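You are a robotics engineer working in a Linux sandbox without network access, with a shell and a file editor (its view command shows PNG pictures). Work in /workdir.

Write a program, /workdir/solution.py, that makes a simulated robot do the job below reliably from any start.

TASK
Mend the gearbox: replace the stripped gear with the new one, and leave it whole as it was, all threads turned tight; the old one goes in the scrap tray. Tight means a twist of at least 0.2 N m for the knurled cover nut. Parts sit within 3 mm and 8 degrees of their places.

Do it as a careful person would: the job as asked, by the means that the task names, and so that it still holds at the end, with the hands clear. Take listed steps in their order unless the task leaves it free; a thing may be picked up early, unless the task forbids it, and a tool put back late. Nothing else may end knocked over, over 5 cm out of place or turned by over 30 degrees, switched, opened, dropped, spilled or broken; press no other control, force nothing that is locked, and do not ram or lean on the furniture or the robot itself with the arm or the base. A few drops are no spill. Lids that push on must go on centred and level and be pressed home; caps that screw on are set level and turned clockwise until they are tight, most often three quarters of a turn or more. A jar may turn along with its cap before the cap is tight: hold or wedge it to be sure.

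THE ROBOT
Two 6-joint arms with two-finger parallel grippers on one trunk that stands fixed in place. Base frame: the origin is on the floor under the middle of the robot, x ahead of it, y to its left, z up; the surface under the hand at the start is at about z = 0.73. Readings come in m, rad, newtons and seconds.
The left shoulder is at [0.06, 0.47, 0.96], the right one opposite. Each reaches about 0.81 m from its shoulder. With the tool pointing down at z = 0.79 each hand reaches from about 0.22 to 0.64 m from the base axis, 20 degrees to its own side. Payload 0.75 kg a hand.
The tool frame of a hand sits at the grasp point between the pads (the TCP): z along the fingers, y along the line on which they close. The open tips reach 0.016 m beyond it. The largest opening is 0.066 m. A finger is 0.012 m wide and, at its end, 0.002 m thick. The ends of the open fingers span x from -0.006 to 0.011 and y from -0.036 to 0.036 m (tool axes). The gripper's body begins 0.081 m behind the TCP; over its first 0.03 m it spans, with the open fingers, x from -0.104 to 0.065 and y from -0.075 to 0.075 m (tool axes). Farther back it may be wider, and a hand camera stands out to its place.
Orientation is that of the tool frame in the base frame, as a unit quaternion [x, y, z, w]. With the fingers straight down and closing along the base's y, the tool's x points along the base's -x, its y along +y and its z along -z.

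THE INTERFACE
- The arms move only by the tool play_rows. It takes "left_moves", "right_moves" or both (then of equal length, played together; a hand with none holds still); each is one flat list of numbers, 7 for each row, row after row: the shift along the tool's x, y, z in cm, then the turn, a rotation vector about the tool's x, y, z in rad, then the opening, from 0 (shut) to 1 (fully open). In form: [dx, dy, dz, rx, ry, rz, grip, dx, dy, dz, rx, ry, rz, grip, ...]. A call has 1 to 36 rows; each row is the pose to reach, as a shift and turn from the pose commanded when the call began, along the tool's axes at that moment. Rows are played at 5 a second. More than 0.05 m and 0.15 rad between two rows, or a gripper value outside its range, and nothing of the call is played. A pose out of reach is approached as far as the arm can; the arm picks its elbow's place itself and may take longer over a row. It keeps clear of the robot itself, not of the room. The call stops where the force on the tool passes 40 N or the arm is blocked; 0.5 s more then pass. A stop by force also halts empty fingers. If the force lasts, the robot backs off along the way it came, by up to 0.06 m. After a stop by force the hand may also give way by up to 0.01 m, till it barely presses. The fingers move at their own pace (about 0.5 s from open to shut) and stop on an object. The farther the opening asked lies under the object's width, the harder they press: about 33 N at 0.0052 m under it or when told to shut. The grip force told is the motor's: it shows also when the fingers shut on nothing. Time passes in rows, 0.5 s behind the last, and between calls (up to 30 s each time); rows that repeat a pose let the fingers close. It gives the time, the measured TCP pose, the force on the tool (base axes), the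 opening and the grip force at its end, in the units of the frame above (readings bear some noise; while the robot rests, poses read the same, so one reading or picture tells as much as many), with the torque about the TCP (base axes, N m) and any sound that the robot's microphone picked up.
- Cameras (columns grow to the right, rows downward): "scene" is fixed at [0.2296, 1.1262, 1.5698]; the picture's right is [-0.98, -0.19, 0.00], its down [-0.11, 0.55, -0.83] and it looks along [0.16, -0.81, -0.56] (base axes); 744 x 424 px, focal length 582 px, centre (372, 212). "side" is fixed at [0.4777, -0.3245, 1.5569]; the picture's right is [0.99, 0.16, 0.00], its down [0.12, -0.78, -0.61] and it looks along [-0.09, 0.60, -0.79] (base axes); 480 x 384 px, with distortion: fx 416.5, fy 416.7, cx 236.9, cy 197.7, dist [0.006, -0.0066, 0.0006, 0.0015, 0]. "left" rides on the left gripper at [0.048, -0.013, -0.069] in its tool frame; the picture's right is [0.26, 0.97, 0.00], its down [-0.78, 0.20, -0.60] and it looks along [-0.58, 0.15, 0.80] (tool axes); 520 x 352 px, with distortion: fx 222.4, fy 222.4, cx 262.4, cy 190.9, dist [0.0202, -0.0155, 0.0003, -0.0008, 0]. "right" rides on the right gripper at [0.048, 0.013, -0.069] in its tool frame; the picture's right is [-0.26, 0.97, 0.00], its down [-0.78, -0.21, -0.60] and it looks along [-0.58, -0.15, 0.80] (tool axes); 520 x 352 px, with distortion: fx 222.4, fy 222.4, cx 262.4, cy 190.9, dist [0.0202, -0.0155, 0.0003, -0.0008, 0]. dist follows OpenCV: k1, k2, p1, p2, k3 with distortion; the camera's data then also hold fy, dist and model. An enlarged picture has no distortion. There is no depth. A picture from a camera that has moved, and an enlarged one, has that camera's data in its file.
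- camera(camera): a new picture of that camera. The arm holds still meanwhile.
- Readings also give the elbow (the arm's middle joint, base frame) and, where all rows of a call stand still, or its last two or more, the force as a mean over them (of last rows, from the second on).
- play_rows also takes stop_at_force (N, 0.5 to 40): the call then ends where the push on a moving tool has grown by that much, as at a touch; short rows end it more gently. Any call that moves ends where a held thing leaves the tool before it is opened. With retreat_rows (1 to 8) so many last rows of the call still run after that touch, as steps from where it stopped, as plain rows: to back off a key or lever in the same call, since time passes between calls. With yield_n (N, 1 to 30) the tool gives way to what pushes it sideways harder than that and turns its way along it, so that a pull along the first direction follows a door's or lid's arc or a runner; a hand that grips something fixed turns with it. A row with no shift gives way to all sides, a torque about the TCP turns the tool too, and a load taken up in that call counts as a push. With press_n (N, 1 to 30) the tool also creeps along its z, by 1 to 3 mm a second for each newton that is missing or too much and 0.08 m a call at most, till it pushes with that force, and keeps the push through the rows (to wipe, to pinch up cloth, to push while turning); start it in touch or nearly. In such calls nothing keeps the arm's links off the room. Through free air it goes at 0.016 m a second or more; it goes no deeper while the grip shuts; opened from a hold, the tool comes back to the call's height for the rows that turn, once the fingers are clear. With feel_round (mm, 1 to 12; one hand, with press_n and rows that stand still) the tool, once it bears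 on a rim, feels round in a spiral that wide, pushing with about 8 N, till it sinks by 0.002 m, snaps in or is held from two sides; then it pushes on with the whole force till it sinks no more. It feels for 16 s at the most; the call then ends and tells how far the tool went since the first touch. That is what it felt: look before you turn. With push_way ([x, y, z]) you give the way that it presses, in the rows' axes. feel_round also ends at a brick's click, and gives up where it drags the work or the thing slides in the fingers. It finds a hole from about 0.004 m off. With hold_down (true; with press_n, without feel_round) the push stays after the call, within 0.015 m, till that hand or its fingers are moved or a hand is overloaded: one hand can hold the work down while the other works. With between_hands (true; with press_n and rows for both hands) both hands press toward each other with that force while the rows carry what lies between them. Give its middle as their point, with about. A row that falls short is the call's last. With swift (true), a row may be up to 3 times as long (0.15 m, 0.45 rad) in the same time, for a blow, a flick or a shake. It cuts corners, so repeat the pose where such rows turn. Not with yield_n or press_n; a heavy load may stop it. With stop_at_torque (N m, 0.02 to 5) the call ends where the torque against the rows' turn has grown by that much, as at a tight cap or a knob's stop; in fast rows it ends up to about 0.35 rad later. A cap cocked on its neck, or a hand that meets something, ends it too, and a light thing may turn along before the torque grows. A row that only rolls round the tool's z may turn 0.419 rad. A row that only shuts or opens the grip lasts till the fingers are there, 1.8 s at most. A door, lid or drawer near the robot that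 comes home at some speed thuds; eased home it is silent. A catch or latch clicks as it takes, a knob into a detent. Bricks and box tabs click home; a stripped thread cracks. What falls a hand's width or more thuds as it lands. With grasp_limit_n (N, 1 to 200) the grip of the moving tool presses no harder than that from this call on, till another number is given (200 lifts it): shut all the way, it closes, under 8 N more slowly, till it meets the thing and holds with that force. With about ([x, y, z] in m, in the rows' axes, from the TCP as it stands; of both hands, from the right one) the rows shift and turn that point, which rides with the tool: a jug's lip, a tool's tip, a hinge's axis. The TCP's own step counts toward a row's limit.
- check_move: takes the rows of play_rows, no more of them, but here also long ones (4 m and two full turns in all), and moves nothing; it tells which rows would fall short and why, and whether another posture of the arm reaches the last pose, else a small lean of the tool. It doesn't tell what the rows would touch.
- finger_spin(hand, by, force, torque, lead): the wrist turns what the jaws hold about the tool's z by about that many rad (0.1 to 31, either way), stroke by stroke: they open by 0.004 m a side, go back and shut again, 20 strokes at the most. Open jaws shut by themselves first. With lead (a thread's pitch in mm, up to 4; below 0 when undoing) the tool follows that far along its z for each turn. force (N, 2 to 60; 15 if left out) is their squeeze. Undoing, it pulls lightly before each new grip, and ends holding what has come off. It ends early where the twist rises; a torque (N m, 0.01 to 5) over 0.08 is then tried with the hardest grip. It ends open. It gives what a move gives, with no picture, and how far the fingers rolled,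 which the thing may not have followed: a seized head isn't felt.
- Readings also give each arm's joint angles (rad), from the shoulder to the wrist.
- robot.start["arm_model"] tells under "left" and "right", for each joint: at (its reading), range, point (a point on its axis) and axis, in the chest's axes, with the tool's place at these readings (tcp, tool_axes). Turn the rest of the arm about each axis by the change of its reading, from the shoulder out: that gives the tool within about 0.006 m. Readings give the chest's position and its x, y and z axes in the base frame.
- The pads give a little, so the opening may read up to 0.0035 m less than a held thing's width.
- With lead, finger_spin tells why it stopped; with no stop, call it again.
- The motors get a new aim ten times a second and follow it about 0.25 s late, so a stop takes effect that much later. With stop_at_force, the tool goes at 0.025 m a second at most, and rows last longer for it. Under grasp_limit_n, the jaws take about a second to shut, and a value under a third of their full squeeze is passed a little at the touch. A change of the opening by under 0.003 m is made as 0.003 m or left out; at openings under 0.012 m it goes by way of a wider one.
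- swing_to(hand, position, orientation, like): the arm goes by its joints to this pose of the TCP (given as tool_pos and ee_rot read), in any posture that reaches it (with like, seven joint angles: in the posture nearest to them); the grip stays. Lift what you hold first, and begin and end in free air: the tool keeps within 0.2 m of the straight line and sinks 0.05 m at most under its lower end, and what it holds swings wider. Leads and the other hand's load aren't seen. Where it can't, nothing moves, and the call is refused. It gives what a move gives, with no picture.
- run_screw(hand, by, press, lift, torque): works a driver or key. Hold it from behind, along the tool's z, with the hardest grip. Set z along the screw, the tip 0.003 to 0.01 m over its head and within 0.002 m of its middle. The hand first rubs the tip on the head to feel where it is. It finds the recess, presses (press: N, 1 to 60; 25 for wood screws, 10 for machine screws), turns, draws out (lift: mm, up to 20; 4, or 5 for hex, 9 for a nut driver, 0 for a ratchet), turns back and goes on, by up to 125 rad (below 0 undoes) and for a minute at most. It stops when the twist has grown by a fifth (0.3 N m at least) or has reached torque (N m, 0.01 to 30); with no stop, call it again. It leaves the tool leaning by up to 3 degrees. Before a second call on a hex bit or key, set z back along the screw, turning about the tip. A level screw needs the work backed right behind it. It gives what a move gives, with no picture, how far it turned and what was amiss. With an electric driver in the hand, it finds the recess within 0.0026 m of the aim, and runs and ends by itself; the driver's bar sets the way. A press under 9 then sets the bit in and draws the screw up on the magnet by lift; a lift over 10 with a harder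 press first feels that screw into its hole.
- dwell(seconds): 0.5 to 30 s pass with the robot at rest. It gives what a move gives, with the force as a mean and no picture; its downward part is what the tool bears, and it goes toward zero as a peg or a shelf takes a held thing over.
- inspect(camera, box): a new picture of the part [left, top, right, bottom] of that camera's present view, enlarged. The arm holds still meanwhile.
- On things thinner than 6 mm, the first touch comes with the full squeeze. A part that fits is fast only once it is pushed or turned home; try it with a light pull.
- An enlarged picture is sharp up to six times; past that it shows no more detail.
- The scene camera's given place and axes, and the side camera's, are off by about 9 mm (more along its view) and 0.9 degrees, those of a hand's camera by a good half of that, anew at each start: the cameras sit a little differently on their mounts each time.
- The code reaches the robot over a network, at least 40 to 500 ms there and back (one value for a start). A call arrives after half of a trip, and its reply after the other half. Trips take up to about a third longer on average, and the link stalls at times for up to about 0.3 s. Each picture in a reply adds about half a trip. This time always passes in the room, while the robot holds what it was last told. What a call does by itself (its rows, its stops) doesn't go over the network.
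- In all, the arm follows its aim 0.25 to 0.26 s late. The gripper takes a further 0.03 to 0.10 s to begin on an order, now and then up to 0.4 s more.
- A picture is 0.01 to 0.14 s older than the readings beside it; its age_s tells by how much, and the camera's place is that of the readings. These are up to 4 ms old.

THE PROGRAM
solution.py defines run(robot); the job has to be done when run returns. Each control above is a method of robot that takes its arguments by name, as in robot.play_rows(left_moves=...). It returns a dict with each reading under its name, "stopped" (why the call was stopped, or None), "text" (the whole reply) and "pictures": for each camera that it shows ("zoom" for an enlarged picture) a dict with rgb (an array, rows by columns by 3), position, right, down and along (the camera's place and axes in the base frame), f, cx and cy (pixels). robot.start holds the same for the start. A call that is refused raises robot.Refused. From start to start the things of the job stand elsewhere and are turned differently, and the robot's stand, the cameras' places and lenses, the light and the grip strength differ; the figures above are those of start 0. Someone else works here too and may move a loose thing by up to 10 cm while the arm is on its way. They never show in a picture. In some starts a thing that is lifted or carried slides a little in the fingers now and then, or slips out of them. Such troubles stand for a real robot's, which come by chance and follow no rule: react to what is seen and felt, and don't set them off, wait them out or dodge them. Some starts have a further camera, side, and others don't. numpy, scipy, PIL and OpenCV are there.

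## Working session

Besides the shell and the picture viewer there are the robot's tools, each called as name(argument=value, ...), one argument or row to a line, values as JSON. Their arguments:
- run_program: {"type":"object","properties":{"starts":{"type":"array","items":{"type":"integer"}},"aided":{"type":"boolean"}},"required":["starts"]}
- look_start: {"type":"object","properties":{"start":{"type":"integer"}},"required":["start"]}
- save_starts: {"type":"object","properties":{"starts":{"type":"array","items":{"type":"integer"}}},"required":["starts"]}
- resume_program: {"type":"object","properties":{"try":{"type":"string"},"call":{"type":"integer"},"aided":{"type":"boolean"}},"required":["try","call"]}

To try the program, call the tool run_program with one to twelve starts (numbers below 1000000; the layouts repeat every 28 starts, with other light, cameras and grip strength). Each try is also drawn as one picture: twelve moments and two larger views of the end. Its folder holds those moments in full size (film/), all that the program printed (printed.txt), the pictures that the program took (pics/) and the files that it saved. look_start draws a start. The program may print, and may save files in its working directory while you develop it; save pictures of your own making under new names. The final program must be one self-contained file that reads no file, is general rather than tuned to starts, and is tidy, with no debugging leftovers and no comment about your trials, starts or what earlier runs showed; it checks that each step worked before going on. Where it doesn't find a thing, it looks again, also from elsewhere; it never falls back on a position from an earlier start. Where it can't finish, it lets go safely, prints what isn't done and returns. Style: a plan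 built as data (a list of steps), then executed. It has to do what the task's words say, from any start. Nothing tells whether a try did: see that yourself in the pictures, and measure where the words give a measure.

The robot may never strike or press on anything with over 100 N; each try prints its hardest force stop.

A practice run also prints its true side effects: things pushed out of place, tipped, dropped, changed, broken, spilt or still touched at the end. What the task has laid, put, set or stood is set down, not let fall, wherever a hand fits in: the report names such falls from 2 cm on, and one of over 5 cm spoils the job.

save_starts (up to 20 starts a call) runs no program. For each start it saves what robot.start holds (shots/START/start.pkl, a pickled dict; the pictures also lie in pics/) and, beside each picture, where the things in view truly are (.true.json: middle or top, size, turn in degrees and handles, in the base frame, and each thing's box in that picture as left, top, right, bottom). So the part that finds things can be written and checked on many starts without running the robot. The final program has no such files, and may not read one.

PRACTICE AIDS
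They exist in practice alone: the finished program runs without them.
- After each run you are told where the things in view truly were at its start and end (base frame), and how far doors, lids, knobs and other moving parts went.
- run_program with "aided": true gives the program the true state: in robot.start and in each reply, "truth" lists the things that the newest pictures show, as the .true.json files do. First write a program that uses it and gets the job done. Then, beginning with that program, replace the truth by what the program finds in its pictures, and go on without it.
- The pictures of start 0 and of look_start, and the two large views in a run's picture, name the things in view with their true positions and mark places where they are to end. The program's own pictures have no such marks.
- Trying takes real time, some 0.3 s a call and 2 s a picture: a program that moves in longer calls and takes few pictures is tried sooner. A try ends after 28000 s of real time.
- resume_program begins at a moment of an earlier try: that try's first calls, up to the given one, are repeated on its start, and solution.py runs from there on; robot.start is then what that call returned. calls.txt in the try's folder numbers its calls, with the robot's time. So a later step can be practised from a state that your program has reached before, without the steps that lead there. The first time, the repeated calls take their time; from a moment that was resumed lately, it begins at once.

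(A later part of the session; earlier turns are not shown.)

View /workdir/runs/043_start216/film.png

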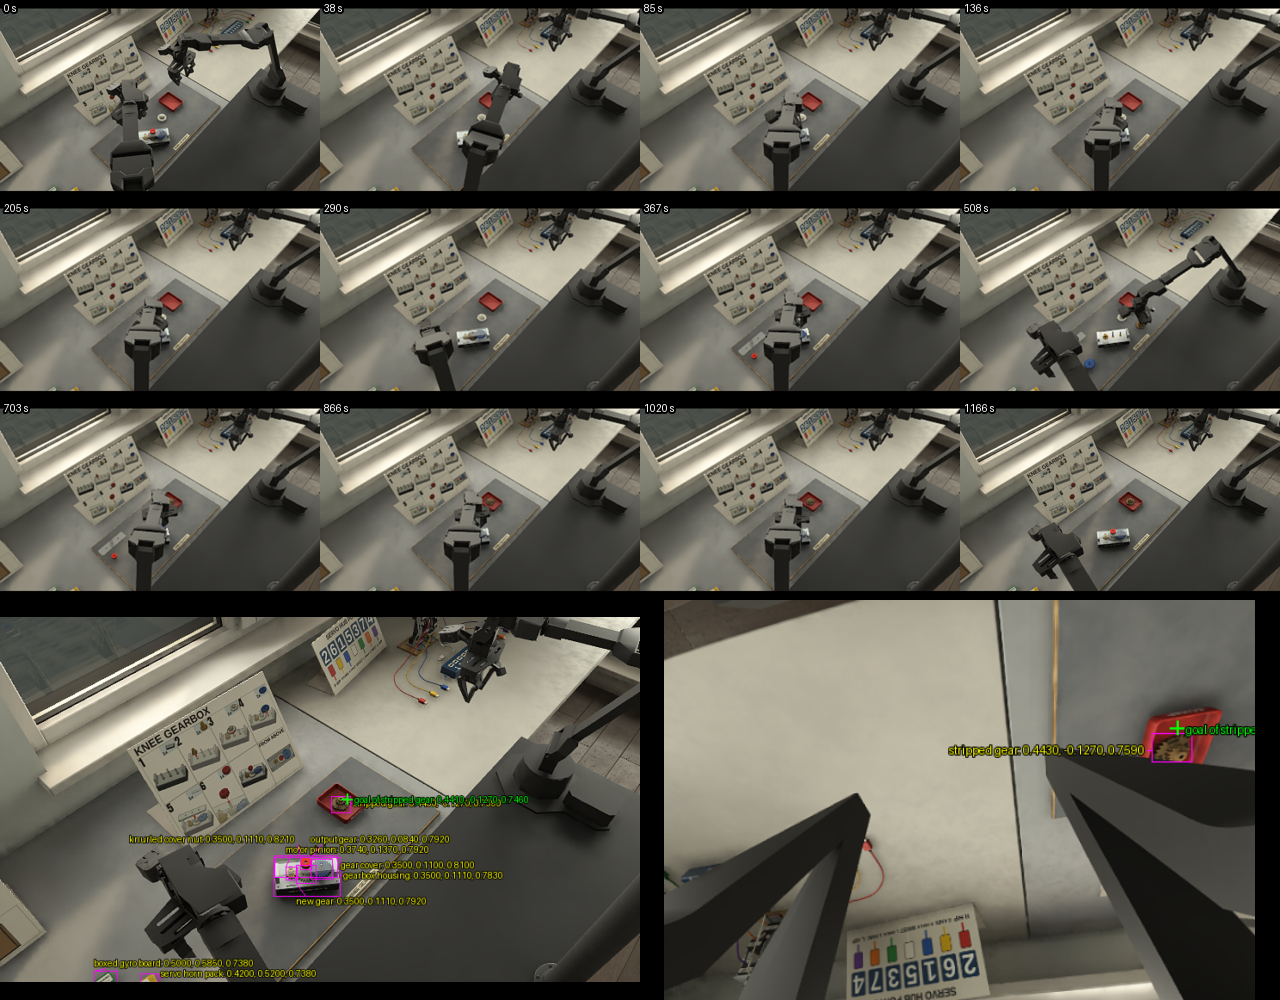

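View /workdir/runs/043_start215/film.png

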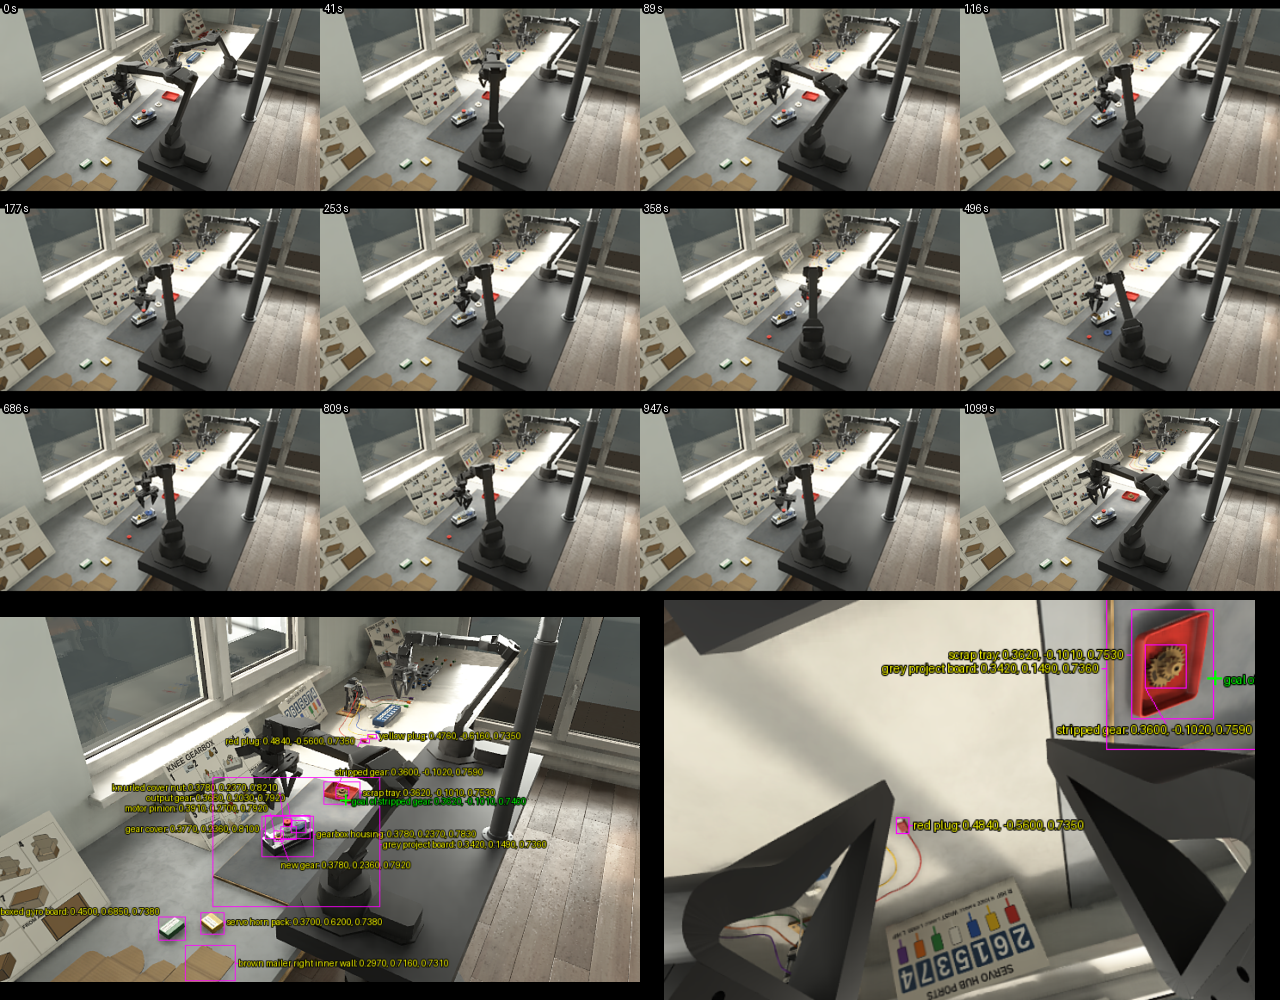

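```bash
cd /workdir && cat runs/043_start216/printed.txt; ls runs/043_start216/pics/*.png | wc -l; ls runs/043_start216/pics/*.png | xargs -n1 basename | tr '\n' ' '; cat mont.py
```

```text
Trouble: the nut is not where it was
The gearbox is mended.
136
000_left.png 000_right.png 000_scene.png 000_side.png 001_zoom.png 002_zoom.png 003_zoom.png 004_zoom.png 008_zoom.png 009_zoom.png 010_zoom.png 012_zoom.png 013_zoom.png 016_zoom.png 019_zoom.png 021_zoom.png 022_zoom.png 025_zoom.png 026_zoom.png 029_zoom.png 030_zoom.png 032_zoom.png 033_zoom.png 036_zoom.png 037_zoom.png 039_zoom.png 040_zoom.png 045_zoom.png 047_zoom.png 052_zoom.png 055_zoom.png 058_zoom.png 061_zoom.png 063_zoom.png 064_zoom.png 069_zoom.png 079_zoom.png 088_zoom.png 097_zoom.png 105_zoom.png 112_zoom.png 118_zoom.png 119_zoom.png 123_zoom.png 132_zoom.png 133_zoom.png 137_zoom.png 147_zoom.png 148_zoom.png 151_zoom.png 156_zoom.png 166_zoom.png 169_zoom.png 174_zoom.png 180_zoom.png 186_zoom.png 196_zoom.png 200_zoom.png 201_zoom.png 203_zoom.png 207_zoom.png 218_zoom.png 222_zoom.png 232_zoom.png 235_zoom.png 240_zoom.png 250_zoom.png 255_zoom.png 264_zoom.png 269_zoom.png 275_zoom.png 288_zoom.png 294_zoom.png 296_zoom.png 305_zoom.png 311_zoom.png 315_zoom.png 330_zoom.png 335_zoom.png 336_zoom.png 339_zoom.png 340_zoom.png 352_zoom.png 353_zoom.png 358_zoom.png 362_zoom.png 372_zoom.png 375_zoom.png 376_zoom.png 379_zoom.png 380_zoom.png 392_zoom.png 393_zoom.png 397_zoom.png 402_zoom.png 408_zoom.png 412_zoom.png 414_zoom.png 415_zoom.png 426_zoom.png 427_zoom.png 430_zoom.png 432_zoom.png 433_zoom.png 436_zoom.png 441_zoom.png 449_zoom.png 452_zoom.png 454_zoom.png 455_zoom.png 463_zoom.png 464_zoom.png 467_zoom.png 470_zoom.png 472_zoom.png 474_zoom.png 476_zoom.png 477_zoom.png 481_zoom.png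 485_zoom.png 486_zoom.png 489_zoom.png 496_zoom.png 497_zoom.png 500_zoom.png 508_zoom.png 516_zoom.png 522_zoom.png 529_zoom.png 539_zoom.png 547_zoom.png 553_zoom.png 559_zoom.png 593_zoom.png 625_zoom.png 626_zoom.png import sys,cv2,numpy as np
def montage(ims,cols,out,labels=None):
    h=max(i.shape[0] for i in ims); w=max(i.shape[1] for i in ims)
    rows=(len(ims)+cols-1)//cols
    M=np.zeros((rows*h,cols*w,3),np.uint8)
    for k,i in enumerate(ims):
        if i.ndim==2: i=cv2.cvtColor(i,cv2.COLOR_GRAY2BGR)
        r,c=divmod(k,cols); M[r*h:r*h+i.shape[0],c*w:c*w+i.shape[1]]=i
        if labels: cv2.putText(M,str(labels[k]),(c*w+4,r*h+16),0,0.55,(0,255,255),1,cv2.LINE_AA)
    cv2.imwrite(out,M)
if __name__=='__main__':
    out=sys.argv[1]; cols=int(sys.argv[2]); sc=float(sys.argv[3]); fs=sys.argv[4:]
    montage([cv2.resize(cv2.imread(f),None,fx=sc,fy=sc,interpolation=cv2.INTER_AREA if sc<1 else cv2.INTER_CUBIC) for f in fs],cols,out,['/'.join(f.split('/')[-3:]).replace('/pics','') for f in fs])
```

```bash
cd /workdir && cd runs/043_start216/pics && python3 ../../../mont.py ../../../v/a.png 4 0.7 064_zoom.png 069_zoom.png 079_zoom.png 088_zoom.png 097_zoom.png 105_zoom.png 112_zoom.png 118_zoom.png 472_zoom.png 474_zoom.png 476_zoom.png 477_zoom.png 481_zoom.png 485_zoom.png 486_zoom.png 489_zoom.png; cd ../../043_start215/pics; ls *.png | tr '\n' ' '
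```

```text
000_left.png 000_right.png 000_scene.png 000_side.png 001_zoom.png 002_zoom.png 003_zoom.png 004_zoom.png 008_zoom.png 009_zoom.png 011_zoom.png 012_zoom.png 013_zoom.png 014_zoom.png 015_zoom.png 016_zoom.png 018_zoom.png 020_zoom.png 021_zoom.png 024_zoom.png 027_zoom.png 029_zoom.png 030_zoom.png 033_zoom.png 034_zoom.png 037_zoom.png 038_zoom.png 040_zoom.png 041_zoom.png 044_zoom.png 045_zoom.png 047_zoom.png 048_zoom.png 051_zoom.png 056_zoom.png 060_zoom.png 064_zoom.png 067_zoom.png 069_zoom.png 071_zoom.png 072_zoom.png 077_zoom.png 085_zoom.png 093_zoom.png 099_zoom.png 108_zoom.png 117_zoom.png 124_zoom.png 125_zoom.png 129_zoom.png 135_zoom.png 137_zoom.png 141_zoom.png 148_zoom.png 149_zoom.png 153_zoom.png 156_zoom.png 165_zoom.png 169_zoom.png 173_zoom.png 185_zoom.png 191_zoom.png 201_zoom.png 204_zoom.png 205_zoom.png 207_zoom.png 211_zoom.png 219_zoom.png 224_zoom.png 232_zoom.png 238_zoom.png 242_zoom.png 253_zoom.png 263_zoom.png 264_zoom.png 266_zoom.png 267_zoom.png 270_zoom.png 274_zoom.png 285_zoom.png 293_zoom.png 296_zoom.png 307_zoom.png 309_zoom.png 313_zoom.png 322_zoom.png 325_zoom.png 326_zoom.png 328_zoom.png 329_zoom.png 341_zoom.png 342_zoom.png 345_zoom.png 349_zoom.png 359_zoom.png 362_zoom.png 363_zoom.png 365_zoom.png 366_zoom.png 377_zoom.png 378_zoom.png 383_zoom.png 387_zoom.png 394_zoom.png 402_zoom.png 403_zoom.png 405_zoom.png 407_zoom.png 408_zoom.png 410_zoom.png 414_zoom.png 424_zoom.png 428_zoom.png 430_zoom.png 431_zoom.png 443_zoom.png 444_zoom.png 447_zoom.png 451_zoom.png 460_zoom.png 463_zoom.png 466_zoom.png 467_zoom.png 475_zoom.png 476_zoom.png 478_zoom.png 481_zoom.png 483_zoom.png 485_zoom.png 487_zoom.png 488_zoom.png 492_zoom.png 499_zoom.png 500_zoom.png 503_zoom.png 507_zoom.png 508_zoom.png 511_zoom.png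 518_zoom.png 524_zoom.png 531_zoom.png 538_zoom.png 544_zoom.png 550_zoom.png 557_zoom.png 566_zoom.png 587_zoom.png 588_zoom.png 
```

View /workdir/v/a.png

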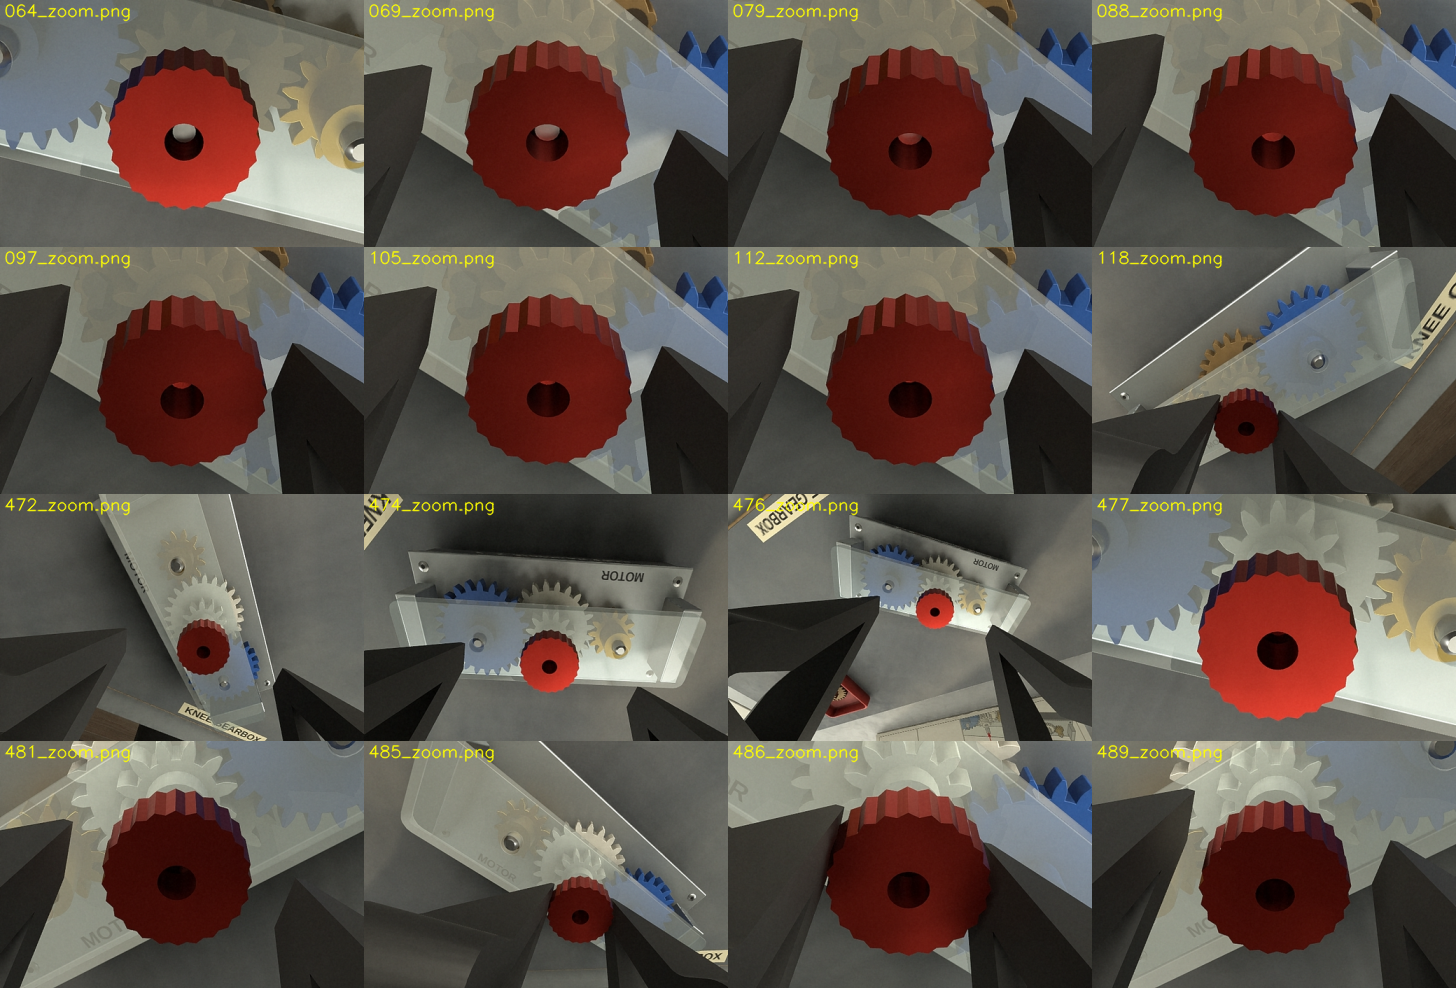

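```bash
cd /workdir && cd runs/043_start216/pics && python3 ../../../mont.py ../../../v/a.png 5 0.55 119_zoom.png 123_zoom.png 132_zoom.png 133_zoom.png 137_zoom.png 147_zoom.png 148_zoom.png 151_zoom.png 156_zoom.png 166_zoom.png 430_zoom.png 432_zoom.png 433_zoom.png 436_zoom.png 441_zoom.png 449_zoom.png 547_zoom.png 553_zoom.png 559_zoom.png 593_zoom.png; cd ../../043_start215/pics; python3 ../../../mont.py ../../../v/b.png 5 0.55 153_zoom.png 156_zoom.png 165_zoom.png 169_zoom.png 173_zoom.png 185_zoom.png 191_zoom.png 201_zoom.png 402_zoom.png 403_zoom.png 405_zoom.png 407_zoom.png 408_zoom.png 410_zoom.png 414_zoom.png
```

```text
(no output)
```

View /workdir/v/a.png

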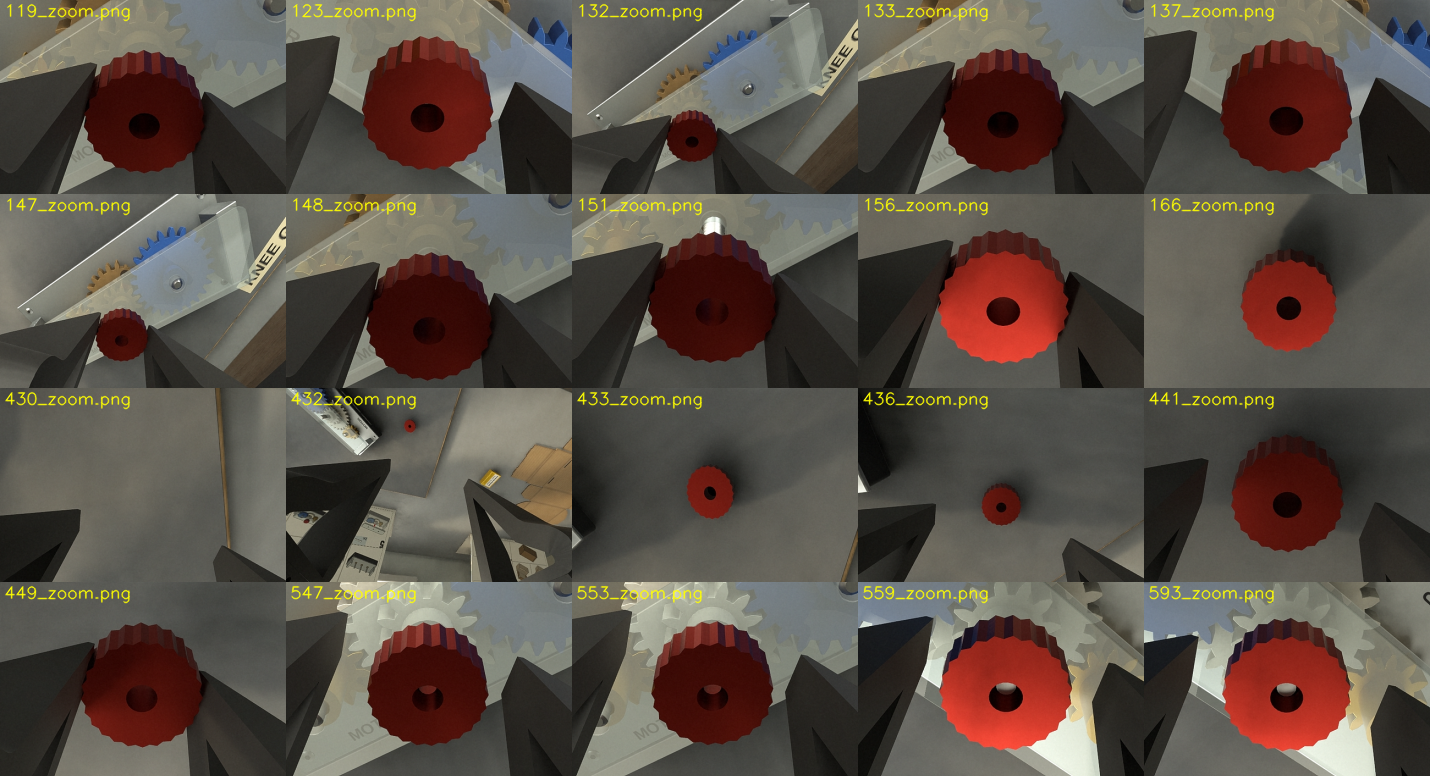

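View /workdir/v/b.png

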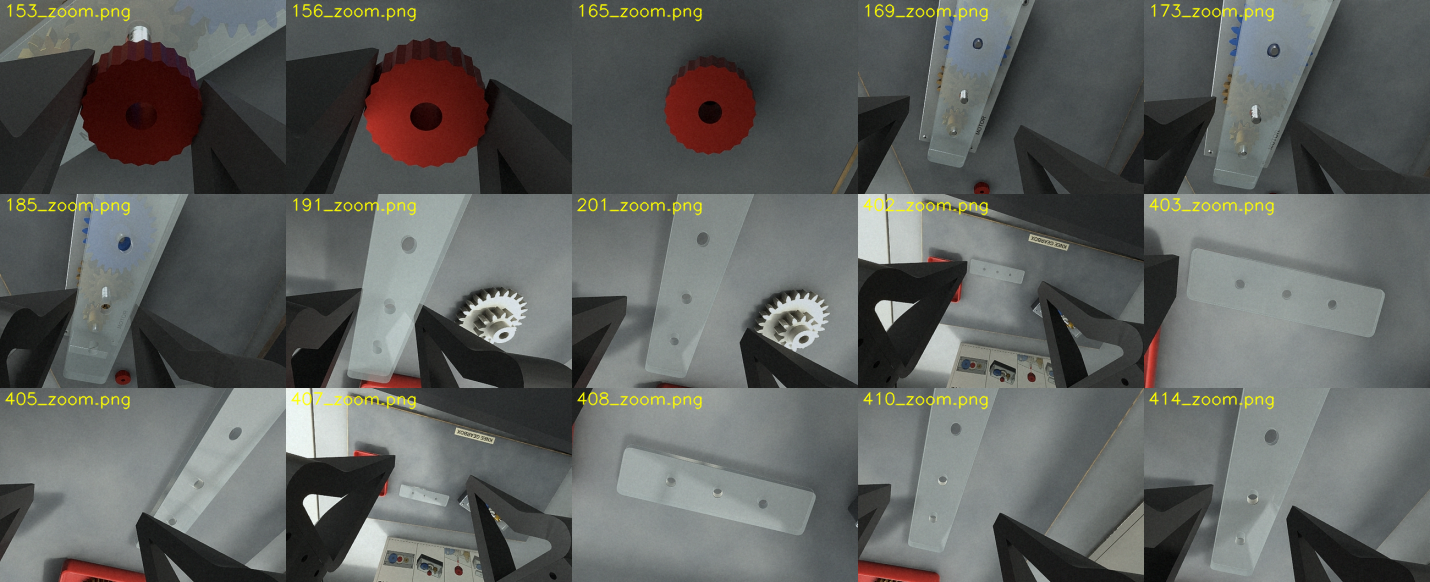

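```bash
cd /workdir && cmp solution.py runs/043_start226/solution.py && echo "same as tested" && cp solution.py dev/final_043.py && cp -r src dev/src_043 && python3 -m py_compile solution.py && grep -n -i -E "DBG|\bP\(|pickle|open\(|truth|imwrite|start [0-9]|trial|earlier run" solution.py; grep -n "^import\|^from\|print(" solution.py; sed -n 1,16p solution.py; tail -32 solution.py; grep -c "held thing left" runs/043_start*/printed.txt
```

```text
same as tested
6:from dataclasses import dataclass
7:from functools import lru_cache
9:import cv2
10:import numpy as np
11:from scipy.optimize import least_squares
12:from scipy.spatial.transform import Rotation
1763:            print(f'Trouble: {trouble}')
1771:            print(f'Gave up at "{what}": {trouble}. Not done: ' + '; '.join(later[0] for later in PLAN[k:-1]))
1775:    print('The gearbox is mended.')
"""Mends the gearbox: takes it apart, swaps the stripped gear for the new one, and closes it again.

Things are found by fitting models of their edges to the pictures of the hand cameras. The job itself is PLAN, at the
end of this file; each of its steps checks its result, and is begun again after what went wrong has been made good.
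"""
from dataclasses import dataclass
from functools import lru_cache

import cv2
import numpy as np
from scipy.optimize import least_squares
from scipy.spatial.transform import Rotation

MM = 1e-3
DEG = np.pi / 180
UP = np.array([0.0, 0.0, 1.0])
]
RETREAT = [Job.free_fingers, Job.put_aside, Job.let_down, Job.withdraw]


def attempt(job, step, arguments=(), tries=8):
    """Do a step, making good what went wrong before each new try; gives the last trouble if all fail."""
    last = None
    for _ in range(tries):
        try:
            if last:
                job.recover()
            step(job, *arguments)
            return None
        except (Trouble, ArithmeticError, ValueError) as trouble:
            last = trouble
            print(f'Trouble: {trouble}')
    return last


def execute(job):
    for k, (what, step, *arguments) in enumerate(PLAN):
        trouble = attempt(job, step, arguments)
        if trouble:
            print(f'Gave up at "{what}": {trouble}. Not done: ' + '; '.join(later[0] for later in PLAN[k:-1]))
            for move in RETREAT:
                attempt(job, move, tries=1)
            return
    print('The gearbox is mended.')


def run(robot):
    execute(Job(robot))
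runs/043_start215/printed.txt:2
runs/043_start216/printed.txt:0
runs/043_start217/printed.txt:0
runs/043_start218/printed.txt:0
runs/043_start219/printed.txt:0
runs/043_start220/printed.txt:1
runs/043_start221/printed.txt:0
runs/043_start222/printed.txt:1
runs/043_start223/printed.txt:1
runs/043_start224/printed.txt:0
runs/043_start225/printed.txt:0
runs/043_start226/printed.txt:0
```

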